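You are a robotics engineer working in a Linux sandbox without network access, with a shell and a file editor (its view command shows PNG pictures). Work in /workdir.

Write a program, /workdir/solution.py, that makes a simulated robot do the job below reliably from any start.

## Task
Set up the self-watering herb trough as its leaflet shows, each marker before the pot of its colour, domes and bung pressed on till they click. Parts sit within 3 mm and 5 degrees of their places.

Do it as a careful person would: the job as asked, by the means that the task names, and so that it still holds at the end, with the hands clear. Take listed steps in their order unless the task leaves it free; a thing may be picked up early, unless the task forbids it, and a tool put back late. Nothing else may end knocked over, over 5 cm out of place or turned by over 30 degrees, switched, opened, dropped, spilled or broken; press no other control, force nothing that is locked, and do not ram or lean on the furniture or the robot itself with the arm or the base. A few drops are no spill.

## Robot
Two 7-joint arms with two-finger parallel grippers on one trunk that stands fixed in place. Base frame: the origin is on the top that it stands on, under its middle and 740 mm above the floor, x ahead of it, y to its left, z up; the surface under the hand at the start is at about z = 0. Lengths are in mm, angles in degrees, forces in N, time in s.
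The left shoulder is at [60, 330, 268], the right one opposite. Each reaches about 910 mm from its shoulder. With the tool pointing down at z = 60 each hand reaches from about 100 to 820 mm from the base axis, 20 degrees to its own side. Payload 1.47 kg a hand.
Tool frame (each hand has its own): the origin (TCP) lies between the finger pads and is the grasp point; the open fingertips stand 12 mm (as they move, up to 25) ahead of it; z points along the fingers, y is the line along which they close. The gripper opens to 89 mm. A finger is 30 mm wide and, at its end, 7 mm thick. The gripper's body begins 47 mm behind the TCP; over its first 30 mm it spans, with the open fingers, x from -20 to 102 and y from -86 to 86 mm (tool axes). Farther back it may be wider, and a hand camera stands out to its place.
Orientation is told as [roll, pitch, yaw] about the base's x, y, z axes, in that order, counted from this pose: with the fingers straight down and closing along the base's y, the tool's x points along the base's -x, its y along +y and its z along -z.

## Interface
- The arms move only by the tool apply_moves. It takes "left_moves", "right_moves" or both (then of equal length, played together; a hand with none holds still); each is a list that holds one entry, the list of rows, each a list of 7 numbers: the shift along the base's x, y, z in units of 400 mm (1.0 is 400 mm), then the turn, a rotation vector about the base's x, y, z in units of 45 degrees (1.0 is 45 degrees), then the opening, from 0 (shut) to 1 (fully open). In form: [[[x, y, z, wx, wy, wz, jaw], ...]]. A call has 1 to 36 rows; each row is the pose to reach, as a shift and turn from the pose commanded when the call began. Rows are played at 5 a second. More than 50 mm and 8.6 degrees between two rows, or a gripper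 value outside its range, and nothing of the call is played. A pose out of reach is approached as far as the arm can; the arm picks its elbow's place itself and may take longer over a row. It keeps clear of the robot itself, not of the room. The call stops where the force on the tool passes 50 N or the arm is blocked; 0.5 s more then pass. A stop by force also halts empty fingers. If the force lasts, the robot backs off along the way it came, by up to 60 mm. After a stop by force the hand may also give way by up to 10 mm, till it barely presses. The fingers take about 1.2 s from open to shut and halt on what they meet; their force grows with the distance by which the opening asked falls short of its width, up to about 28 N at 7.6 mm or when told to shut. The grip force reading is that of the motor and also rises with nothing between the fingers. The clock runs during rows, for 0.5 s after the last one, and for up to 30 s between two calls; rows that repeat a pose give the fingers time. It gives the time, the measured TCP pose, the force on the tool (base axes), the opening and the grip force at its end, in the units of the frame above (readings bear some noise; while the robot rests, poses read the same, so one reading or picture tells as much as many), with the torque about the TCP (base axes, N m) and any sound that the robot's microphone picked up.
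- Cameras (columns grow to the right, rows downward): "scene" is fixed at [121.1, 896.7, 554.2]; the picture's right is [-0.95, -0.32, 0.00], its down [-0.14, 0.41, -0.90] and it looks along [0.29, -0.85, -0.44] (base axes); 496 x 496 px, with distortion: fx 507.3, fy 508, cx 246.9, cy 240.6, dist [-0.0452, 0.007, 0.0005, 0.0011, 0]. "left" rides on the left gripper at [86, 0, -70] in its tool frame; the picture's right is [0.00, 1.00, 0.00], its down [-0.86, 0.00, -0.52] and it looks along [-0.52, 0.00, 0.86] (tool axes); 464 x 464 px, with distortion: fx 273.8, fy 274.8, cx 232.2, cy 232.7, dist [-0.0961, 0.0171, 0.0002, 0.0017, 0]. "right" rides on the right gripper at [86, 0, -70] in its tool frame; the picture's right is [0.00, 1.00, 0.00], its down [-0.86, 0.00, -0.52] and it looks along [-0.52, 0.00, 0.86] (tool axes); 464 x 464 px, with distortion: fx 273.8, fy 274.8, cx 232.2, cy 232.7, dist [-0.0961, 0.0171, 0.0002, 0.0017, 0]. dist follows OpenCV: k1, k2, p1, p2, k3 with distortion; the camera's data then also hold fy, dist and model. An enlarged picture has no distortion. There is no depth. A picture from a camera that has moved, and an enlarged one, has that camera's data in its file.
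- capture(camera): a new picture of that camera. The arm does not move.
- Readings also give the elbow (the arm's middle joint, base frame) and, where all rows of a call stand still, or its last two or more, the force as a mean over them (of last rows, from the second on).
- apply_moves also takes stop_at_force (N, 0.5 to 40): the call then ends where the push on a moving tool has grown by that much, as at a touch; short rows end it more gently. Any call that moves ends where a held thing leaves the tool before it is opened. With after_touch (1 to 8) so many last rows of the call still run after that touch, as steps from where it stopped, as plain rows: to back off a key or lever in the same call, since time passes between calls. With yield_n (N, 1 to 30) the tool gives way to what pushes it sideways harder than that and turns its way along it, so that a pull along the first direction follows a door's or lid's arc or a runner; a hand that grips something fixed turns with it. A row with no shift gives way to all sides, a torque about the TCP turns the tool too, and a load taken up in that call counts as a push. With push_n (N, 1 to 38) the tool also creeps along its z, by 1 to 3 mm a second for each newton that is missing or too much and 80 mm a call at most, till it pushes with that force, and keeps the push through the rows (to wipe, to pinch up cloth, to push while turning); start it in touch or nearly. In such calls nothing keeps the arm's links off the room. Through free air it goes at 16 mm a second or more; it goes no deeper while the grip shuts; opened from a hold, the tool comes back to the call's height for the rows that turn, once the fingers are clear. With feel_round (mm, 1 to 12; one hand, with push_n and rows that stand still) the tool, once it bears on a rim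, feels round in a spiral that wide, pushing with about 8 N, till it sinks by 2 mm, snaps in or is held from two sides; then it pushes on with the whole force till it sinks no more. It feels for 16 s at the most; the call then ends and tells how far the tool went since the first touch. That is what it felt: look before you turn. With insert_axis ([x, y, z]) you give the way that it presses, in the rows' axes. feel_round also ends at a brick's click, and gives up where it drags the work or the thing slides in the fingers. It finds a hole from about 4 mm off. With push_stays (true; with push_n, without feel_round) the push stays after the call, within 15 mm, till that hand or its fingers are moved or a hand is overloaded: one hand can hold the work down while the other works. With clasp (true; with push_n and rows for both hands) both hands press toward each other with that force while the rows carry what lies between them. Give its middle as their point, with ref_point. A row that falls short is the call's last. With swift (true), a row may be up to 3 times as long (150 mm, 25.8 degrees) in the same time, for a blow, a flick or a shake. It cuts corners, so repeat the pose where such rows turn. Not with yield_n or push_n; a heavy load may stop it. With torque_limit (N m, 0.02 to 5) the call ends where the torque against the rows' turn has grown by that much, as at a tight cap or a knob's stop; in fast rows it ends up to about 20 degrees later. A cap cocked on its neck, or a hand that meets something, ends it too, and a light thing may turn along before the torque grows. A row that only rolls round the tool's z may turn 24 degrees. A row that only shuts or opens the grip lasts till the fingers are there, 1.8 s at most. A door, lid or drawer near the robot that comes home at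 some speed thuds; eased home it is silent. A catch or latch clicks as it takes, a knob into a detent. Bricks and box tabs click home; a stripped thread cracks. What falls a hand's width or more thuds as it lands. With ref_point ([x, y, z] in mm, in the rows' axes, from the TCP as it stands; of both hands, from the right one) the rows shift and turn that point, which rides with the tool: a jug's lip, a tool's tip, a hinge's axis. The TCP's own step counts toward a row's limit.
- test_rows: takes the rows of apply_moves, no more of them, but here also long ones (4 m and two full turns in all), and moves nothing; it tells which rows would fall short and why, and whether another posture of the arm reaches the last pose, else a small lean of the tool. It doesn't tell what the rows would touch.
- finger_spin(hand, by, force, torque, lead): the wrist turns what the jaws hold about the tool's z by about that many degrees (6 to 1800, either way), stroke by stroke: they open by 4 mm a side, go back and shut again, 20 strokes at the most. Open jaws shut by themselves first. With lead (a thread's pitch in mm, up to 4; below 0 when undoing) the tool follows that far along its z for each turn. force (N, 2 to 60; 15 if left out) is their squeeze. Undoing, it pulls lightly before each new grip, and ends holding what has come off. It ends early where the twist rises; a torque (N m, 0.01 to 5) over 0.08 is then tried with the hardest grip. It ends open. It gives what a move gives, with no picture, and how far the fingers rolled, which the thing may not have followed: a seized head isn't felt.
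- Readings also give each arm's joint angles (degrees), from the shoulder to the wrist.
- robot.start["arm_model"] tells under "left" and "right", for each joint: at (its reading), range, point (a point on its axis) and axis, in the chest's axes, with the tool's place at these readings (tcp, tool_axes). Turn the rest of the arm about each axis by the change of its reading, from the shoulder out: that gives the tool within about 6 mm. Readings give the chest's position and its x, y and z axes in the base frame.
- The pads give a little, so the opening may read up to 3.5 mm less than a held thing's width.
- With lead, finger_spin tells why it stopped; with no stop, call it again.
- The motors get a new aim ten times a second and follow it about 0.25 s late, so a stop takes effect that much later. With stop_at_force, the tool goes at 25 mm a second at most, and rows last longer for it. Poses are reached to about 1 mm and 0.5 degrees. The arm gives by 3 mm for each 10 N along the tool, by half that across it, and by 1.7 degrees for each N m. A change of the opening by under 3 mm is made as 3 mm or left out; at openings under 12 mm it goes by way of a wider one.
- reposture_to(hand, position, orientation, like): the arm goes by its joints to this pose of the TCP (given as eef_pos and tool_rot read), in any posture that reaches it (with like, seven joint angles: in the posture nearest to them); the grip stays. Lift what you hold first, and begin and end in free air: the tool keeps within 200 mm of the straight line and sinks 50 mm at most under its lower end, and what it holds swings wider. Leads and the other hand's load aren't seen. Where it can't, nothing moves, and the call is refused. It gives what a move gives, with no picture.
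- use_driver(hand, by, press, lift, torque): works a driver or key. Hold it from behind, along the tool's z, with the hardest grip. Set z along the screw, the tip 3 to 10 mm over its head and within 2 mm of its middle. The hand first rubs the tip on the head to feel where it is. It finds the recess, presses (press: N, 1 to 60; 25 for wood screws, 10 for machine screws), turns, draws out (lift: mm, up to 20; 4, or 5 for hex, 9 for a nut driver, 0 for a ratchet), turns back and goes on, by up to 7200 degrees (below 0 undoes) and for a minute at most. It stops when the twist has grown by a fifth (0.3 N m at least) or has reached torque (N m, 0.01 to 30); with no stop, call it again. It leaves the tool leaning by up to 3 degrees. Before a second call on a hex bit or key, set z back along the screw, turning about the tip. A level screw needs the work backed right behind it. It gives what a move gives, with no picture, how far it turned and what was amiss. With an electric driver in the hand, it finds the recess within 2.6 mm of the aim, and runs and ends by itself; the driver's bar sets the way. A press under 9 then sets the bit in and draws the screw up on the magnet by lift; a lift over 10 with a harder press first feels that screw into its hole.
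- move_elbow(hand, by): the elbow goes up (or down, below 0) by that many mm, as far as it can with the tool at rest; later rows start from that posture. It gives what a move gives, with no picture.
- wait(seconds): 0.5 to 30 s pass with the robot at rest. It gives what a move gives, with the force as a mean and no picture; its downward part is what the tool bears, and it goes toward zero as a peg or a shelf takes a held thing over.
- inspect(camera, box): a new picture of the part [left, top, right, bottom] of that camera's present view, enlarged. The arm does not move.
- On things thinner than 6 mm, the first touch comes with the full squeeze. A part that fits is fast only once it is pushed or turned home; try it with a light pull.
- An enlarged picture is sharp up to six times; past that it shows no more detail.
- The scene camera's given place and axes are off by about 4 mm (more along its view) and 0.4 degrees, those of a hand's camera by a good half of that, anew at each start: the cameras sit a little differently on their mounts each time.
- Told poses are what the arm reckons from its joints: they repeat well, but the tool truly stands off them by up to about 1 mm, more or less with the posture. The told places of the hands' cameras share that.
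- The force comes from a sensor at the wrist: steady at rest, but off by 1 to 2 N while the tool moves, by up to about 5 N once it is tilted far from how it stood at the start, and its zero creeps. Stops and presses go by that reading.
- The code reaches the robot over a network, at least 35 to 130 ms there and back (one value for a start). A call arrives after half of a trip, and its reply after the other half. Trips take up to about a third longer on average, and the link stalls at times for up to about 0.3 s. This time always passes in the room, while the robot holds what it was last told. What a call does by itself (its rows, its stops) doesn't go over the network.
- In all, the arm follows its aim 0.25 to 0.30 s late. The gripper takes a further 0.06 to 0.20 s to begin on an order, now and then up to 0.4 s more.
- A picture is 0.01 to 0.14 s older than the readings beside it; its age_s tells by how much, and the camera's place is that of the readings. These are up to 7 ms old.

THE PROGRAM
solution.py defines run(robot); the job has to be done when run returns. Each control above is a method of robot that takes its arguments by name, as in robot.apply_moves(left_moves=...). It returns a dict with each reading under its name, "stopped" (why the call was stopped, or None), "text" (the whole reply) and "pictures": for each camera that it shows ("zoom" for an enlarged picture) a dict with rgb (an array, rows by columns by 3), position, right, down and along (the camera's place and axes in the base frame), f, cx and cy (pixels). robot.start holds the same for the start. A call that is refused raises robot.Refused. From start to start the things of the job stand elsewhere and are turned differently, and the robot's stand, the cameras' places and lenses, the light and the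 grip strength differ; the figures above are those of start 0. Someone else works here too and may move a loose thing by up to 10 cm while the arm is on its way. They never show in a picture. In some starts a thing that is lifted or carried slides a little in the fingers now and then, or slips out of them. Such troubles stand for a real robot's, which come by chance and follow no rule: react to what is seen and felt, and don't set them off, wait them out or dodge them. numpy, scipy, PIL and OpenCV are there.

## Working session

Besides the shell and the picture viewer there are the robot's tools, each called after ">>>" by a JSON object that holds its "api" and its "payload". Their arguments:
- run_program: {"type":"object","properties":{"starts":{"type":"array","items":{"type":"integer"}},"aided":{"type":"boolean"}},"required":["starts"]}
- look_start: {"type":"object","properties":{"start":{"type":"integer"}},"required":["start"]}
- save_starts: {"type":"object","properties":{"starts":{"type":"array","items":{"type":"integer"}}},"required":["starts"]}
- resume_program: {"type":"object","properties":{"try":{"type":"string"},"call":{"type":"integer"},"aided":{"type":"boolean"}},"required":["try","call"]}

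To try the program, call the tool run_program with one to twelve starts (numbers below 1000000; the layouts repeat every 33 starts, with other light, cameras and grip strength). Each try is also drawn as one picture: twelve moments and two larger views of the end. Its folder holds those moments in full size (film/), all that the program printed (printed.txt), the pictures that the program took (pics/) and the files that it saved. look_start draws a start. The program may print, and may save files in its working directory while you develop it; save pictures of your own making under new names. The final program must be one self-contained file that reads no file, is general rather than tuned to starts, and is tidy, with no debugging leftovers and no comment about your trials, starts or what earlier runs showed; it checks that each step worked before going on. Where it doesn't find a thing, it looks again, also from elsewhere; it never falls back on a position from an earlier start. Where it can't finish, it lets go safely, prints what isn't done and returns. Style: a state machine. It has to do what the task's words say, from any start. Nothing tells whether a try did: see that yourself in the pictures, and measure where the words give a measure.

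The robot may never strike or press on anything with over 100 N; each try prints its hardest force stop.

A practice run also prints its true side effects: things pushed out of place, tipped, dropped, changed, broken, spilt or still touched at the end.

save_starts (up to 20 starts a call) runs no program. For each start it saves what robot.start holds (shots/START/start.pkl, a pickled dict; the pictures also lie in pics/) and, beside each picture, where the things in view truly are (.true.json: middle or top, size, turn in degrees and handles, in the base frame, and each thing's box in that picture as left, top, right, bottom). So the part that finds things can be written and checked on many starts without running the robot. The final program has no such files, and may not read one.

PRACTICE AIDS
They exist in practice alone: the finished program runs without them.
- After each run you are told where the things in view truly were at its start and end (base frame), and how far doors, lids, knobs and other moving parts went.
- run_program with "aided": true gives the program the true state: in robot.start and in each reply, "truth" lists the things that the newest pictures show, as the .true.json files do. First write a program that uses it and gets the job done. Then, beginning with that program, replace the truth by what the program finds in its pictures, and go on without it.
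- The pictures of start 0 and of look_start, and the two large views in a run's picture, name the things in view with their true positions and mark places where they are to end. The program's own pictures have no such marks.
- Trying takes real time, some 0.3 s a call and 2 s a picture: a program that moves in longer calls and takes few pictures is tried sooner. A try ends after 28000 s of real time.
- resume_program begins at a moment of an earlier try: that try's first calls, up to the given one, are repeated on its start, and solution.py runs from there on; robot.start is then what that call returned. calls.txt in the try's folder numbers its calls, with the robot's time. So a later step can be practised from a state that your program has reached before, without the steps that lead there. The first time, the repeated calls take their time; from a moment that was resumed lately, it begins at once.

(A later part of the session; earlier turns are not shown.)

```bash
cd /workdir; wc -l src/*.py; cat src/10_geom.py src/20_shapes.py
```

```text
   81 src/10_geom.py
  109 src/20_shapes.py
  168 src/30_vision.py
  132 src/40_parts.py
  243 src/50_arm.py
  148 src/60_plan.py
  184 src/70_find.py
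   65 src/75_fit.py
  548 src/80_job.py
 1678 total
import itertools
import re
from dataclasses import dataclass, replace

import cv2
import numpy as np
from scipy.spatial.transform import Rotation

# ---------------------------------------------------------------- poses (4 x 4; mm, degrees)

UP = np.array([0.0, 0.0, 1.0])


def pose(xyz=(0, 0, 0), rot=None):
    T = np.eye(4)
    T[:3, 3] = xyz
    if rot is not None:
        T[:3, :3] = rot
    return T


def rotvec(v):
    return Rotation.from_rotvec(np.asarray(v, float), degrees=True).as_matrix()


def turn_between(a, b):
    """Rotation vector, in base axes, that turns pose a into pose b."""
    return Rotation.from_matrix(b[:3, :3] @ a[:3, :3].T).as_rotvec(degrees=True)


def standing(x, y, z=0.0, yaw=0.0):
    return pose((x, y, z), rotvec((0, 0, yaw)))


def moved(T, shift=(0, 0, 0), turn=(0, 0, 0), pivot=(0, 0, 0)):
    """T shifted along the base axes and turned about a point given in its own frame."""
    rot = rotvec(turn) @ T[:3, :3]
    return pose(T[:3, 3] + shift + (T[:3, :3] - rot) @ pivot, rot)


def raised(T, dz):
    return moved(T, (0, 0, dz))


def inv(T):
    return pose(-T[:3, :3].T @ T[:3, 3], T[:3, :3].T)


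def apply(T, points):
    return np.asarray(points, float) @ T[:3, :3].T + T[:3, 3]


def norm(v):
    return np.linalg.norm(v, axis=-1)


def unit(v):
    return v / (norm(v)[..., None] + 1e-12)


def wrap(angle, period=360.0):
    return (angle + period / 2) % period - period / 2


def heading(v):
    return np.degrees(np.arctan2(v[1], v[0]))


def yaw_of(T):
    return heading(T[:3, 0])


def tilt_of(T):
    return np.degrees(np.arccos(np.clip(T[2, 2], -1, 1)))


def gap(a, b):
    """Level distance between two poses."""
    return norm(a[:2, 3] - b[:2, 3])


# ---------------------------------------------------------------- shapes
# An outline is an array of rows [point, tangent] in the shape's own frame.

def line(a, b, step=2.0):
    a, b = np.array(a, float), np.array(b, float)
    n = max(2, int(norm(b - a) / step))
    points = a + (np.arange(n)[:, None] + 0.5) / n * (b - a)
    return np.c_[points, np.tile(unit(b - a), (n, 1))]


def ring(x, y, z, radius, step=2.0):
    t = np.linspace(0, 2 * np.pi, max(16, int(2 * np.pi * radius / step)), endpoint=False)
    c, s, o = np.cos(t), np.sin(t), np.zeros_like(t)
    return np.c_[x + radius * c, y + radius * s, z + o, -s, c, o]


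def frame(x, y, z, length, width, corner=0.0, step=2.0):
    a, b = length / 2, width / 2
    sides = []
    for s in (-1, 1):
        sides.append(line((x - a + corner, y + s * b, z), (x + a - corner, y + s * b, z), step))
        sides.append(line((x + s * a, y - b + corner, z), (x + s * a, y + b - corner, z), step))
    return np.vstack(sides)


def box_points(low, high, step):
    """A grid of points through a box."""
    ticks = [np.linspace(a, b, int(np.ceil((b - a) / step)) + 1) for a, b in zip(low, high)]
    return np.array(list(itertools.product(*ticks)))


def behind_boxes(points, eye, boxes):
    """Which points are hidden from the eye by boxes given as (low corner, high corner)."""
    ray = eye - points
    ray = np.where(np.abs(ray) < 1e-9, 1e-9, ray)
    hidden = np.zeros(len(points), bool)
    for low, high in boxes:
        a, b = (np.array(low) - points) / ray, (np.array(high) - points) / ray
        enter, leave = np.minimum(a, b).max(1), np.maximum(a, b).min(1)
        hidden |= (enter < leave) & (leave > 0) & (enter < 1)
    return hidden


class Blocky:
    """A shape with fixed edges; its boxes hide the edges behind them."""

    def __init__(self, edges, boxes=()):
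        self.edges = np.vstack([np.zeros((0, 6)), *edges])
        self.boxes = [(np.array(low) + 0.3, np.array(high) - 0.3) for low, high in boxes]

    def outline(self, eye):
        return self.edges[~self.hides(self.edges[:, :3], eye)]

    def hides(self, points, eye):
        return behind_boxes(points, eye, self.boxes)


class Round:
    """A solid turned about z. Its profile lists (radius, height) from the foot upward."""

    def __init__(self, profile, rings=(), flanks=None, step=1.5):
        self.r, self.z = np.array(profile, float).T
        self.z = self.z + 1e-4 * np.arange(len(self.z))
        self.edges = np.vstack([ring(0, 0, z, r, step) for r, z in list(profile) + list(rings)])
        self.flanks = flanks or [p for p in zip(profile, profile[1:]) if p[1][1] - p[0][1] > 4]
        self.step = step

    def outline(self, eye):
        parts = [self.edges]
        for (r0, z0), (r1, z1) in self.flanks:
            at_eye = r0 + (r1 - r0) * (eye[2] - z0) / (z1 - z0)
            if abs(at_eye) < 0.95 * norm(eye[:2]):
                for side in (-1, 1):
                    t = np.arctan2(eye[1], eye[0]) + side * np.arccos(at_eye / norm(eye[:2]))
                    c, s = np.cos(t), np.sin(t)
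                    parts.append(line((r0 * c, r0 * s, z0), (r1 * c, r1 * s, z1), self.step))
        edges = np.vstack(parts)
        return edges[~self.hides(edges[:, :3], eye)]

    def hides(self, points, eye):
        way = np.geomspace(0.7, 90, 24)[:, None, None] * unit(eye - points) + points
        radius = np.interp(way[..., 2], self.z, self.r, left=-1, right=-1)
        return (norm(way[..., :2]) < radius - 0.15).any(0)


class Group:
    """Several shapes, each given with its pose in the group's frame."""

    def __init__(self, members):
        self.members = members

    def outline(self, eye):
        parts = []
        for shape, T in self.members:
            edges = shape.outline(apply(inv(T), eye))
            parts.append(np.c_[apply(T, edges[:, :3]), edges[:, 3:] @ T[:3, :3].T])
        edges = np.vstack(parts)
        return edges[~hidden_by(self.members, edges[:, :3], eye)]


def hidden_by(screens, points, eye):
    """Which points are hidden from the eye by shapes given with their poses."""
    hidden = np.zeros(np.shape(points)[:-1], bool)
    for shape, T in screens:
        back = inv(T)
        hidden |= shape.hides(apply(back, points), apply(back, eye))
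    return hidden
```

```bash
cd /workdir; cat src/30_vision.py src/40_parts.py
```

```text
# ---------------------------------------------------------------- pictures and shape fitting

SWELL = 0.1     # blur and glare make a thing look wider or narrower by about this much


class View:
    """A picture and the pose of its camera (x right, y down, z along the view)."""

    def __init__(self, picture, camera, screens=()):
        self.picture, self.rgb = picture, picture["rgb"]
        self.camera, self.eye = camera, camera[:3, 3]
        self.focal = np.array([picture["f"], picture.get("fy", picture["f"])])
        self.centre = np.array([picture["cx"], picture["cy"]]) - 0.5
        self.dist = np.array(picture.get("dist", np.zeros(5)), float)
        self.screens = list(screens)
        self.size = np.array(self.rgb.shape[1::-1])
        self.level = (self.rgb / (np.median(self.rgb) + 25)).astype(np.float32)
        self.soft = cv2.GaussianBlur(self.level, (0, 0), 0.8)
        self.cache = {}

    def seen_from(self, camera):
        return View(self.picture, camera)

    def behind(self, screens):
        """The same view with more shapes, given with their poses, that hide what is behind them."""
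        return View(self.picture, self.camera, self.screens + screens)

    def project(self, points):
        local = (points - self.eye) @ self.camera[:3, :3]
        depth = np.maximum(local[..., 2], 1e-3)
        u, v = np.clip(local[..., 0] / depth, -3, 3), np.clip(local[..., 1] / depth, -3, 3)
        if self.dist.any():
            k1, k2, p1, p2, k3 = self.dist
            r2 = u * u + v * v
            g = 1 + r2 * (k1 + r2 * (k2 + r2 * k3))
            u, v = (u * g + 2 * p1 * u * v + p2 * (r2 + 2 * u * u),
                    v * g + p1 * (r2 + 2 * v * v) + 2 * p2 * u * v)
        return np.stack([u, v], -1) * self.focal + self.centre

    def on_level(self, pixels, z):
        """The points at height z that these pixels show."""
        flat = (np.array(pixels, float).reshape(-1, 1, 2) - self.centre) / self.focal
        flat = cv2.undistortPoints(flat, np.eye(3), self.dist)[:, 0]
        rays = np.c_[flat, np.ones(len(flat))] @ self.camera[:3, :3].T
        return self.eye + rays * ((z - self.eye[2]) / np.minimum(rays[:, 2], -1e-3))[:, None]

    def scale(self, points):
        """Pixels to a millimetre."""
        return self.focal[0] / np.maximum((points - self.eye) @ self.camera[:3, 2], 1.0)

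    def shows(self, points, margin=3):
        uv = self.project(points)
        inside = ((uv > margin) & (uv < self.size - 1 - margin)).all(-1)
        return inside & ~hidden_by(self.screens, points, self.eye)

    def edge_field(self, blur):
        """Per pixel the edge's doubled direction, of length 1 where the edge is strong."""
        if blur not in self.cache:
            tone = cv2.GaussianBlur(np.log(self.level + 0.17), (0, 0), blur)
            gx, gy = (cv2.Sobel(tone, cv2.CV_32F, *d) * (blur / 8) for d in ((1, 0), (0, 1)))
            xx, xy, yy = (gx * gx).sum(2), (gx * gy).sum(2), (gy * gy).sum(2)
            self.cache[blur] = np.dstack([xx - yy, 2 * xy]) / (xx + yy + 0.035 ** 2)[..., None]
        return self.cache[blur]

    def trace(self, shape, T):
        """The shape's visible edge points (base frame), their pixels and their normals."""
        edges = shape.outline(apply(inv(T), self.eye))
        points, tangents = apply(T, edges[:, :3]), edges[:, 3:] @ T[:3, :3].T
        seen = self.shows(points)
        points, tangents = points[seen], tangents[seen]
        uv = self.project(points)
        along = unit(self.project(points + 0.1 * tangents) - uv)
        return points, uv, np.c_[-along[:, 1], along[:, 0]]


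def sample(image, uv):
    """Image values at an (n, m, 2) array of pixels."""
    return cv2.remap(image, uv.astype(np.float32), None, cv2.INTER_LINEAR,
                     borderMode=cv2.BORDER_REPLICATE)


def agreement(view, shape, T, shifts, slack, most=240):
    """For each shift of the shape the mean agreement of its outline with the picture's edges."""
    points, uv, normals = view.trace(shape, T)
    if len(points) < 12:
        return np.zeros(len(shifts)), 0
    keep = np.linspace(0, len(points) - 1, min(len(points), most)).astype(int)
    points, (nx, ny) = points[keep], normals[keep].T
    blur = float(np.clip(np.round(slack * np.median(view.scale(points)) * 2) / 2, 0.7, 6))
    found = sample(view.edge_field(blur), view.project(points + shifts[:, None]))
    return (found[..., 0] * (nx * nx - ny * ny) + found[..., 1] * (2 * nx * ny)).mean(1), len(uv)


def search(views, shape, starts, reach, step, axes=((1, 0, 0), (0, 1, 0))):
    """The best pose among the starts and their shifts on a grid, short ones first, and its score."""
    counts = np.ceil(np.broadcast_to(reach, len(axes)) / step)
    ticks = [np.arange(-n, n + 1) * step for n in counts]
    shifts = np.array(list(itertools.product(*ticks))) @ np.array(axes, float)
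    best, best_score = starts[0], -1.0
    for T in starts:
        scores, counts = zip(*(agreement(v, shape, T, shifts, 0.45 * step) for v in views))
        total = np.array(counts) @ np.array(scores) / max(sum(counts), 1) - 0.004 * norm(shifts)
        if total.max() > best_score:
            best, best_score = moved(T, shifts[total.argmax()]), total.max()
    return best, best_score


def match(views, shape, T, slack=0.8):
    """How well the shape's outline lies on the pictures' edges, up to 1."""
    return search(views, shape, [T], 0, slack)[1]


def nearest_edges(view, uv, normals, reach):
    """Along each normal the offset (pixels) of the strongest edge near by, and whether one is."""
    t = np.arange(-np.ceil(reach) - 1.5, np.ceil(reach) + 1.6, 0.5)
    strip = sample(view.soft, uv[:, None] + t[:, None] * normals[:, None])
    slope, t = norm(strip[:, 2:] - strip[:, :-2]), t[1:-1]
    peak = (slope[:, 1:-1] >= slope[:, :-2]) & (slope[:, 1:-1] > slope[:, 2:])
    worth = peak * np.sqrt(slope[:, 1:-1]) * np.exp(-0.7 * (t[1:-1] / reach) ** 2)
    rows, k = np.arange(len(uv)), worth.argmax(1) + 1
    a, b, c = slope[rows, k - 1], slope[rows, k], slope[rows, k + 1]
    offset = t[k] + 0.25 * np.clip((a - c) / np.minimum(a - 2 * b + c, -1e-9), -2, 2)
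    return offset, peak[rows, k - 1] & (b > 0.018)


def refine(views, shape, start, loose, reaches=(2.0, 1.2, 0.8, 0.6, 0.5), prior=None, axes=None,
           pivot=(0, 0, 0)):
    """Fits the shape's pose to the pictures' edges.

    loose tells how far the pose may lie from the prior: three shifts of the shape's pivot and three
    turns about it, along the given axes. Returns the pose and the share of the outline found.
    """
    prior = start if prior is None else prior
    axes = np.eye(3) if axes is None else axes
    stiffness = np.diag(1 / np.maximum([*loose, SWELL], 1e-3) ** 2)
    T, share = start, 0.0
    for reach in reaches:
        rows, misses, spans, total = [], [], [], 0
        for view in views:
            points, uv, normals = view.trace(shape, T)
            if len(points) < 6:
                continue
            scale = np.median(view.scale(points))
            span = max(reach * scale, 1.2)
            offset, found = nearest_edges(view, uv, normals, span)
            pull = np.stack([((view.project(points + 0.1 * a) - uv) * normals).sum(1) * 10
                             for a in axes.T], 1)
            lever = np.cross((points - apply(T, pivot)) @ axes, pull) * np.pi / 180
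            outward = unit(apply(inv(T), points) * (1, 1, 0)) @ T[:3, :3].T @ axes
            rows.append(np.c_[pull, lever, (outward * pull).sum(1)][found] / scale)
            misses.append(offset[found] / scale)
            spans.append(np.full(found.sum(), span / scale))
            total += len(points)
        if sum(map(len, misses)) < 8:
            return T, 0.0
        J, miss, span = np.vstack(rows), np.concatenate(misses), np.concatenate(spans)
        away = np.r_[(apply(T, pivot) - apply(prior, pivot)) @ axes, turn_between(prior, T) @ axes, 0]
        step = np.zeros(7)
        for _ in range(5):
            weight = 1 / (1 + ((miss - J @ step) / (0.3 * span)) ** 2)
            weight *= min(1.0, 60 / len(miss)) / (0.2 * span) ** 2
            step = np.linalg.solve((J.T * weight) @ J + stiffness,
                                   (J.T * weight) @ miss - stiffness @ away)
        T = moved(T, axes @ step[:3], axes @ step[3:6], pivot)
        share = (np.abs(miss - J @ step) < 0.6 * span).sum() / total
    return T, share


# ---------------------------------------------------------------- the kit
# Each frame lies under the middle of the part's foot. The deck's x points to the bung's end.

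HERBS = ("basil", "mint", "thyme")
STATIONS = (-102.0, -24.0, 54.0)
LEDGE, RIM, PLATE, FLOOR, IN_HOLDER = 40.0, 53.0, 8.0, 8.0, 5.0
POT_ROW, MARKER_ROW, FLOAT_HOLE, BUNG_HOLE = 14.0, -40.0, (118.0, 27.0), (116.0, -21.0)


def deck_shape():
    edges = [frame(0, 0, PLATE, 290, 104, 5, 3), ring(*BUNG_HOLE, PLATE, 12.25, 1.5),
             ring(*FLOAT_HOLE, PLATE, 6.25, 1.5)]
    for x in STATIONS:
        edges += [ring(x, POT_ROW, PLATE, 7.25), ring(x, POT_ROW, 18, 27, 3),
                  ring(x, POT_ROW, 18, 24.7, 3), frame(x, MARKER_ROW, 20, 22.1, 12.1, 2, 1.5),
                  frame(x, MARKER_ROW, 20, 12.5, 3.5, 0.6, 1.5)]
    sockets = [((x - 11, MARKER_ROW + y - 2, PLATE - 1), (x + 11, MARKER_ROW + y + 2, 20))
               for x in STATIONS for y in (-4, 4)]
    return Blocky(edges, [((-145, -52, 0), (145, 52, PLATE)), *sockets])


def trough_shape():
    edges = [frame(0, 0, RIM, 308, 122, 5, 4), frame(0, 0, RIM, 291.6, 105.6, 3, 4),
             frame(0, 0, LEDGE, 277.7, 91.7, 3, 6)]
    walls = [((-154, y - 4.1, 0), (154, y + 4.1, RIM)) for y in (-56.9, 56.9)]
    walls += [((x - 4.1, -61, 0), (x + 4.1, 61, RIM)) for x in (-149.9, 149.9)]
    return Blocky(edges, walls)


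def marker_shape():
    edges = []
    for y in (-1.4, 1.4):
        edges += [line((-22, y, 47.8), (22, y, 47.8), 1), line((-4, y, 0.6), (4, y, 0.6), 1)]
        for s in (-1, 1):
            edges += [line((s * 22.9, y, 27), (s * 22.9, y, 47), 1),
                      line((s * 7, y, 26.15), (s * 22, y, 26.15), 1),
                      line((s * 6, y, 3), (s * 6, y, 26), 1)]
    edges += [line((x, -1.1, z), (x, 1.1, z), 0.4) for x in (-22.7, 22.7) for z in (26.4, 47.5)]
    return Blocky(edges, [((-22.9, -1.4, 26.15), (22.9, 1.4, 47.8)), ((-6, -1.4, 0.6), (6, 1.4, 27))])


def stick_shape(radius, chamfer, length):
    return Round([(radius - chamfer, 0), (radius, chamfer), (radius, length - chamfer),
                  (radius - chamfer, length)], step=1.0)


def on_leaflet(x, z):
    return x, -96.5 + 0.51 * z, z


def leaflet_shape():
    corners = [on_leaflet(x, z) for x, z in ((-210, 265), (-210, 2), (210, 2), (210, 265))]
    return Blocky([line(a, b, 6) for a, b in zip(corners, corners[1:])])


@dataclass(eq=False)
class Kind:
    name: str
    shape: object
    size: tuple        # half length, half width, corner radius, height
    width: float       # between the pads
    hold: tuple        # where the fingertips go
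    travel: float      # from the first touch to the seat
    proud: float       # how far above its seat it may stand when it is let go
    period: float = 0  # the turn after which it looks the same; 0 if it is round
    clicks: bool = False

    @property
    def middle(self):
        return UP * self.size[3] / 2


LEAFLET = Kind("leaflet", leaflet_shape(), (210, 97, 0, 265), 0, (), 0, 0, 360)
TROUGH = Kind("trough", trough_shape(), (154, 61, 5, RIM), 0, (), 0, 0, 180)
DECK = Kind("deck", deck_shape(), (145, 52, 5, 20), 54, (STATIONS[1], POT_ROW, 9.5), 13, 3, 360)
WICK = Kind("wick", stick_shape(7.0, 2.0, 67), (7, 7, 7, 67), 14, (0, 0, 52), 40, 5)
FLOAT = Kind("float", stick_shape(5.95, 1.5, 85), (6, 6, 6, 85), 12, (0, 0, 63), 40, 5)
BUNG = Kind("bung", Round([(10.6, 0), (12, 1.5), (12, 8), (16, 8), (16, 20), (14, 22)], step=1.0),
            (16, 16, 16, 22), 32, (0, 0, 11), 8, 4, clicks=True)
POT = Kind("pot", Round([(22.3, 0), (26, 39), (30, 39), (30, 47), (27, 47), (27, 53)], [(24.5, 53)]),
           (30, 30, 30, 76), 60, (0, 0, 31), 27, 3.5)
MARKER = Kind("marker", marker_shape(), (23, 1.5, 0, 48), 2.8, (0, 0, 34), 12, 3.5, 180)
DOME = Kind("dome", Round([(7.9, 48), (7.9, 61.5), (6.5, 63)], [(30.5, 0), (30.5, 4), (24, 43)],
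                          [((7.9, 48), (7.9, 61.5)), ((30.2, 4), (29.9, 37))]),
            (31, 31, 31, 63), 16, (0, 0, 50), 6, 4.2, clicks=True)
IN_BLOCKS = (WICK, FLOAT, MARKER)
HOLDER = Blocky([], [((-26, -26, -5), (26, 26, 17.5))])


@dataclass(eq=False)
class Part:
    kind: Kind
    pose: np.ndarray
    herb: str = ""

    @property
    def middle(self):
        return apply(self.pose, self.kind.middle)

    @property
    def askew(self):
        return tilt_of(self.pose) > 12

    @property
    def lying(self):
        return tilt_of(self.pose) > 50 and self.kind is not DECK


@dataclass(eq=False)
class Step:
    """One part to put in; its seat is told in the deck's frame (the deck's in the trough's)."""
    kind: Kind
    seat: np.ndarray
    herb: str = ""
    part: Part = None
    tries: int = 0
    failed: tuple = ()  # the ways of holding the part that came to nothing

    def __str__(self):
        return f"{self.herb} {self.kind.name}".strip()


def leaflet_steps():
    herbs = list(zip(STATIONS, HERBS))
    return ([Step(DECK, standing(0, 0, LEDGE))]
            + [Step(WICK, standing(x, POT_ROW, FLOOR - LEDGE)) for x in STATIONS]
            + [Step(FLOAT, standing(*FLOAT_HOLE, FLOOR - LEDGE)), Step(BUNG, standing(*BUNG_HOLE))]
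            + [Step(POT, standing(x, POT_ROW, PLATE), herb) for x, herb in herbs]
            + [Step(MARKER, standing(x, MARKER_ROW, PLATE), herb) for x, herb in herbs]
            + [Step(DOME, standing(x, POT_ROW, PLATE + 47)) for x in STATIONS])
```

```bash
cd /workdir; cat src/50_arm.py src/60_plan.py
```

```text
# ---------------------------------------------------------------- arms

JAW = 88.8
DOWN = np.diag([1.0, -1.0, -1.0])
MOUNT = pose((85.6, 0, -69.8), rotvec((0, -31.12, 0)) @ rotvec((0, 0, 90)))
UPPER_ARM, FOREARM, WRIST_OUT, WRIST_BACK = 297.7, 351.2, 76.0, 247.0


def fingertip(opening):
    """How far the fingertips stand ahead of the TCP."""
    return np.sqrt(55 ** 2 - (opening / 2 - 8) ** 2) - 29.5


def finger_boxes(opening):
    """Fingers and their links, in the tool's frame."""
    h, tip = opening / 2, fingertip(opening)
    sides = [(15, h, h + 8, tip - 11, tip), (15, h, h + 13, tip - 44, tip - 11),
             (19, h, h + 22, tip - 50, tip - 38), (19, h, h + 32, tip - 62, tip - 49),
             (20, 0, h + 42, -100, tip - 62)]
    return [((-x, min(s * a, s * b), low), (x, max(s * a, s * b), high))
            for x, a, b, low, high in sides for s in (-1, 1)]


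def finger_edges():
    """The edges of the open fingers that the hand's camera sees."""
    edges = []
    for s in (-1, 1):
        h = s * JAW / 2
        edges += [line((-12, h, 11.65), (11, h, 11.7), 0.7),
                  line((-14.4, h, 8), (-14.4, h, -14), 0.7),
                  line((14.1, h + s * 2.8, 12.8), (14.1, h + s * 6, 12.8), 0.3),
                  line((15.1, h + s * 7.7, 8), (15.1, h + s * 7.7, -2), 0.7),
                  line((10.1, h + s * 12.35, -3), (10.1, h + s * 12.45, -16), 0.7)]
    return Blocky(edges)


def facing_of(tool):
    """The side of the hand that its camera is on."""
    return heading(tool[:3, 1]) + 90


def ramp(value, easy, hard):
    """0 on the easy side, 1 at the hard limit, and prohibitive past it."""
    t = np.maximum((value - easy) / (hard - easy), 0)
    return np.where(t > 1, 100 * t, t * t)


def between(a, b, step):
    """Poses along the straight way from a to b."""
    shift, turn = b[:3, 3] - a[:3, 3], turn_between(a, b)
    n = int(max(1, np.ceil(norm(shift) / step), np.ceil(norm(turn) / 7.5)))
    return [moved(a, shift * k / n, turn * k / n) for k in range(1, n + 1)]


class Link:
    """The robot and its latest readings."""

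    def __init__(self, robot):
        self.robot, self.last, self.clicks = robot, robot.start, 0

    def call(self, control, **arguments):
        self.last = getattr(self.robot, control)(**arguments)
        self.clicks += bool(re.search(r"heard:.*(snap|click)", self.last["text"]))
        return self.last


class Arm:
    def __init__(self, link, name):
        start = link.robot.start
        self.link, self.name, self.side = link, name, 1 if name == "left" else -1
        self.shoulder, self.far_shoulder = (
            start["chest position"] + start["arm_model"][n]["point"][0] @ np.array(start["chest axes"])
            for n in (name, "right" if name == "left" else "left"))
        self.lens = View(start["pictures"][name], MOUNT)
        self.mount, self.jaw, self.asked = MOUNT, JAW, self.tool

    def read(self, what):
        return np.array(self.link.last[f"{self.name}_{what}"], float)

    @property
    def tool(self):
        turn = Rotation.from_euler("xyz", self.read("tool_rot"), degrees=True).as_matrix()
        return pose(self.read("eef_pos"), turn @ np.diag([-1.0, 1.0, -1.0]))

    @property
    def leaning(self):
        """Whether the elbow has strayed to one side."""
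        return abs(self.read("joint angles")[2]) > 35

    # reach

    def posture(self, T):
        """Joint angles with the elbow up, and the wrist's distance from the shoulder."""
        axis = T[:3, 2]
        flange = T[:3, 3] - WRIST_BACK * axis - self.shoulder
        forearm = unit(flange * (1, 1, 0))
        for _ in range(4):
            out = unit(forearm - (forearm @ axis) * axis)
            wrist = flange - WRIST_OUT * out
            span = norm(wrist)
            d = np.clip(span, 130, UPPER_ARM + FOREARM - 1)
            lift = np.arccos((UPPER_ARM ** 2 + d * d - FOREARM ** 2) / (2 * UPPER_ARM * d))
            fold = np.arccos((UPPER_ARM ** 2 + FOREARM ** 2 - d * d) / (2 * UPPER_ARM * FOREARM))
            q2 = 79.8 - np.degrees(lift + np.arcsin(wrist[2] / span))
            q4 = 202.9 - np.degrees(fold)
            slope = np.radians(q2 + q4)
            forearm = np.sin(slope) * unit(wrist * (1, 1, 0)) + np.cos(slope) * UP
        swing = np.degrees(np.arctan2(out @ T[:3, 1], out @ T[:3, 0]))
        q6 = np.degrees(np.arccos(np.clip(forearm @ axis, -1, 1)))
        return np.array([-self.side * heading(wrist), q2, 0, q4, 0, q6, self.side * swing]), span

    def strain(self, T):
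        """How near the pose takes the arm to the ends of its joints, or to the other arm."""
        joints, span = self.posture(T)
        apart = norm((apply(T, (0, 0, -130)) - self.far_shoulder)[:2])
        return float(2 * ramp(span, 175, 105) + 2 * ramp(span, 590, 645) + 3 * ramp(apart, 250, 160)
                     + 2 * ramp(abs(joints[6]), 120, 170) + ramp(joints[5], 25, 10))

    def polar(self, T):
        """Radius, bearing, and the camera's side counted from outward."""
        arm = T[:2, 3] - self.shoulder[:2]
        joint = self.side * self.posture(T)[0][6]
        return np.array([norm(arm), heading(arm), joint + wrap(facing_of(T) - heading(arm) - joint)])

    def at(self, radius, bearing, swing, z, tilt=DOWN):
        spot = self.shoulder + rotvec((0, 0, bearing))[:, 0] * radius
        return pose((*spot[:2], z), rotvec((0, 0, bearing + swing)) @ tilt)

    def lookout(self, radius, bearing, z):
        return self.at(radius, self.side * bearing, 0, z)

    def arc(self, start, end, height, pull, count):
        """Poses round the shoulder, none below that height, drawn in by pull half way."""
        a, b = (np.r_[self.polar(T), max(T[2, 3], height)] for T in (start, end))
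        tilts = [pose(rot=rotvec((0, 0, -facing_of(T))) @ T[:3, :3]) for T in (start, end)]
        lean, way = turn_between(*tilts), []
        for t in np.linspace(0, 1, count):
            radius, bearing, swing, z = a + t * (b - a)
            radius = max(radius - pull * np.sin(np.pi * t), min(a[0], b[0], 300))
            way.append(self.at(radius, bearing, swing, z, rotvec(lean * t) @ tilts[0][:3, :3]))
        return way

    def route(self, start, end, height, pull):
        """Up, over and down, in steps that the robot takes as rows."""
        way = self.arc(start, end, height, pull, 41)
        kept = [start, way[0]]
        for T, after in zip(way[1:], way[2:]):
            if len(between(kept[-1], after, 45)) > 1:
                kept.append(T)
        kept += [way[-1], end]
        return [T for p, q in zip(kept, kept[1:]) for T in between(p, q, 45)]

    # moves

    def row(self, T):
        return [*((T[:3, 3] - self.asked[:3, 3]) / 400).tolist(),
                *(turn_between(self.asked, T) / 45).tolist(), self.jaw / JAW]

    def reaches(self, stops, height):
        """Asks the robot whether the arm gets to these poses in turn, going over at that height."""
        way = []
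        for start, end in zip([self.asked, *stops], stops):
            way += [*self.arc(start, end, height, 0, 6), end]
        rows = np.array([self.row(T) for T in way])
        for before, turn in zip(rows[:, 3:6], rows[1:, 3:6]):
            turn[:] = min(turn, turn - 360 / 45 * unit(turn), key=lambda way_round: norm(way_round - before))
        reply = self.link.robot.test_rows(**{f"{self.name}_moves": [rows.tolist()]})
        return "fall short" not in reply["text"]

    def play(self, poses, settle=2, **options):
        """Goes through the poses; returns why it didn't get to the last one, or None."""
        poses = list(poses) + [poses[-1]] * settle
        while poses:
            rows = []
            while poses and len(rows) < 36 and norm(turn_between(self.asked, poses[0])) < 165:
                T = poses.pop(0)
                rows.append(self.row(T))
            reply = self.link.call("apply_moves", **{f"{self.name}_moves": [rows]}, **options)
            miss, twist = self.tool[:3, 3] - T[:3, 3], turn_between(T, self.tool)
            self.asked = moved(T, 0.25 * miss, 0.25 * twist)
            if reply["stopped"] or norm(miss) > 2 or norm(twist) > 1.5:
                self.asked = self.tool
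            if reply["stopped"] or norm(miss) > 8 or norm(twist) > 5:
                return reply["stopped"] or "fell short"
        return None

    def move(self, T, step=40.0, **options):
        return self.play(between(self.asked, T, step), **options)

    def grip(self, opening):
        self.jaw = float(np.clip(opening, 0, JAW))
        self.play([self.asked])
        return float(self.read("opening"))

    def holds(self, width):
        return max(width - 7, width / 2) < self.read("opening") < width + 3

    def reposture(self, T):
        """Goes by the joints to the pose, elbow up."""
        turn = Rotation.from_matrix(T[:3, :3] @ np.diag([-1.0, 1.0, -1.0]))
        try:
            self.link.call("reposture_to", hand=self.name, position=T[:3, 3].tolist(),
                           orientation=turn.as_euler("xyz", degrees=True).tolist(),
                           like=self.posture(T)[0].tolist())
        except self.link.robot.Refused:
            return False
        self.asked = moved(T, *((self.tool[:3, 3] - T[:3, 3]) / 4, turn_between(T, self.tool) / 4))
        return True

    # pictures

    def fingers(self):
        return Blocky([], finger_boxes(self.read("opening") - 2)), self.tool

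    def look(self, points=None):
        """The whole view of the hand's camera, or the part of it round the points enlarged."""
        tool, robot = self.tool, self.link.robot
        screens = [self.fingers()]
        if points is None:
            return View(robot.capture(camera=self.name)["pictures"][self.name], tool @ self.mount, screens)
        uv = self.lens.project(apply(MOUNT @ inv(tool @ self.mount), points))
        uv, full = np.clip(uv, 0, self.lens.size), self.lens.size.min()
        if np.ptp(uv, axis=0).max() > 0.9 * full:
            return self.look()
        half = np.clip(np.ptp(uv, axis=0).max() / 2, full / 12, full / 2)
        middle = np.clip((uv.min(0) + uv.max(0)) / 2, half, self.lens.size - half)
        box = np.r_[middle - half, middle + half].round().astype(int).tolist()
        return View(robot.inspect(camera=self.name, box=box)["pictures"]["zoom"], tool @ self.mount, screens)

    def calibrate(self):
        """Finds where the camera sits from its view of the open fingers."""
        shape, tool = finger_edges(), self.tool
        views = [self.look(apply(tool, box_points((-22, y - 16, -24), (22, y + 16, 20), 50)))
                 for y in (-50, 50)]
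        views = [view.seen_from(MOUNT) for view in views]
        starts = [pose(MOUNT[:3, 2] * along) for along in range(-9, 10)]
        T, _ = search(views, shape, starts, 4, 0.5, MOUNT[:3, :2].T)
        T, share = refine(views, shape, T, (3, 3, 3, 0.15, 0.15, 0.15), (1, 0.7, 0.5, 0.3))
        if share > 0.7:
            self.mount = inv(T) @ MOUNT
        return share > 0.7


# ---------------------------------------------------------------- room and grasps
# An obstacle is an upright prism: (pose, (half length, half width, corner radius, height)).

def hand_points(opening):
    """Points all over the hand, its camera and the wrist."""
    boxes = finger_boxes(opening)
    points = [box_points(low, high, 8 if high[2] > -10 else 14) for low, high in boxes]
    points += [box_points((64, -20, -95), (102, 20, -47), 14),
               box_points((-42, -64, -150), (64, 64, -80), 26),
               box_points((-36, -36, -290), (36, 36, -170), 40)]
    return np.vstack(points)


def part_points(kind):
    a, b, _, height = kind.size
    return box_points((-a, -b, 0), (a, b, height), 30)


def fixed_prisms(part):
    """What stays on the table: the leaflet, as a flight of steps, and the blocks that parts stand in."""
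    if part.kind is LEAFLET:
        return [(part.pose @ standing(0, 8.5 * k), (210, 97 - 8.5 * k, 0, 33.2 * (k + 1)))
                for k in range(8)]
    if part.kind in IN_BLOCKS:
        return [(part.pose, (42, 20, 0, 17) if part.kind is MARKER else (30, 30, 30, 17))]
    return []


def post(xy, radius, height):
    return standing(*xy), (radius, radius, radius, height)


def prisms_of(part):
    T = part.pose
    if part.kind is TROUGH:
        return ([(T, (154, 61, 5, LEDGE + PLATE))]
                + [(T @ standing(0, y), (154, 4.1, 0, RIM)) for y in (-56.9, 56.9)]
                + [(T @ standing(x, 0), (4.1, 61, 0, RIM)) for x in (-149.9, 149.9)])
    if part.kind is POT:
        return [(T, (30, 30, 30, 53)), (T, (23, 23, 23, 76))]
    return [(T, part.kind.size)]


class Room:
    def __init__(self, prisms):
        self.middle = np.array([T[:2, 3] for T, _ in prisms])[:, None]
        self.axes = np.array([rotvec((0, 0, yaw_of(T)))[:2, :2] for T, _ in prisms])
        sizes = np.array([size for _, size in prisms], float)
        self.core, self.corner = (sizes[:, :2] - sizes[:, 2:3])[:, None], sizes[:, 2:3]
        self.top = sizes[:, 3:] + np.array([[T[2, 3]] for T, _ in prisms])

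    def crowding(self, points, easy, hard):
        """How hard the points are pressed for room."""
        beside = norm(np.maximum(np.abs((points[:, :2] - self.middle) @ self.axes) - self.core, 0))
        beside, above = beside - self.corner, points[:, 2] - self.top
        free = np.hypot(np.maximum(beside, 0), np.maximum(above, 0)).min(1)
        return float(ramp(free, easy, hard).sum())


def best_route(arm, room, end, points):
    """The lowest and most direct way to the pose that keeps the points (tool frame) clear."""
    start, routes = arm.asked, []
    low = min(start[2, 3], end[2, 3])
    for extra, rise, pull in sorted((rise + pull, rise, pull) for rise in range(0, 320, 35)
                                    for pull in (0, 80, 180)):
        way = arm.route(start, end, low + rise, pull)
        level = [T for T in way if T[2, 3] > low + rise - 1]
        cost = max(room.crowding(apply(T, points), 30, 1) + 0.3 * arm.strain(T) for T in level)
        routes.append((cost + extra / 800, way))
        if min(cost for cost, _ in routes) <= extra / 800 + 0.02:
            break
    return min(routes, key=lambda route: route[0])[1]


def tips_at(point, facing, lean, opening):
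    """The tool's pose with its fingertips at the point; facing is the side that the camera is on."""
    turn = rotvec((0, 0, facing)) @ rotvec((0, lean, 0)) @ DOWN
    return pose(point - turn[:, 2] * fingertip(opening), turn)


@dataclass(eq=False)
class Plan:
    cost: float
    arm: Arm
    part: Part
    grasp: np.ndarray  # the tool's pose in the part's frame
    width: float       # between the pads
    lean: float
    seat: np.ndarray   # where the part goes, and how it is turned there

    @property
    def way(self):
        return self.arm, self.width, self.lean

    @property
    def edge_on(self):
        """Whether the hand's camera sees no more than the edge of the part that it holds."""
        return self.width < 5


def grips_on(kind):
    """Ways to hold a part: width, place of the fingertips, sides for the camera, and a cost."""
    if kind is MARKER:
        return [(kind.width, kind.hold, (0, 180), 0), (46, (0, 0, 29), (90, 270), 12)]
    return [(kind.width, kind.hold, range(0, 360, 15), 0)]


def plans_for(rooms, part, base, seat):
    """For each arm, grip and lean the best way to bring the part to a seat in the base's frame."""
    kind, plans = part.kind, []
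    leans = (0, 10, 20, -12) + ((-6, 15, 25, 30, -18, -25) if kind is MARKER else ())

    def cost(arm, T, points, rise):
        radius, _, swing = arm.polar(T)
        strain = max(arm.strain(T), arm.strain(raised(T, rise))) + radius / 1500 + abs(swing) / 2000
        return strain + (rooms[arm].crowding(apply(T, points), 14, 0.3) if strain < 50 else 0)

    for width, hold, facings, price in grips_on(kind):
        taking, leaving = hand_points(width + 16), hand_points(max(width + 8, 13))
        for arm, lean in itertools.product(rooms, leans):
            tips = np.array(hold) + UP * 12 * abs(np.sin(np.radians(lean)))
            grasps = {f: tips_at(tips, f, lean, width) for f in facings}
            take = {f: cost(arm, part.pose @ G, taking, 70) for f, G in grasps.items()}
            leave = {f: cost(arm, base @ seat @ G, leaving, kind.travel + 60) for f, G in grasps.items()}
            total, a, b = min((take[a] + leave[b], a, b) for a in facings for b in facings
                              if (b - a) % (kind.period or 15) == 0)
            plans.append(Plan(total + price + (lean / 20) ** 2, arm, part, grasps[a], width, lean,
                              seat @ standing(0, 0, 0, b - a)))
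    return plans


def viewpoint(point, facing, height):
    """The tool's pose with its camera that far above the point and a little to one side."""
    side = rotvec((0, 0, facing))
    return pose(point + side @ (0.36 * height - MOUNT[0, 3], 0, height + MOUNT[2, 3]), side @ DOWN)


def plan_press(rooms, top, at_hand):
    """Chooses the arm and the pose in which its shut fingertips rest on the point."""
    points, options = hand_points(0), []
    for arm, lean, facing in itertools.product(rooms, (0, 10, -10), range(0, 360, 15)):
        T = tips_at(top, facing, lean, 0)
        cost = (max(arm.strain(T), arm.strain(raised(T, 50))) + abs(lean) / 4 + (arm is not at_hand)
                + rooms[arm].crowding(apply(T, points), 14, 0.3) + abs(arm.polar(T)[2]) / 500)
        options.append((cost, arm, T))
    return min(options, key=lambda option: option[0])[1:]
```

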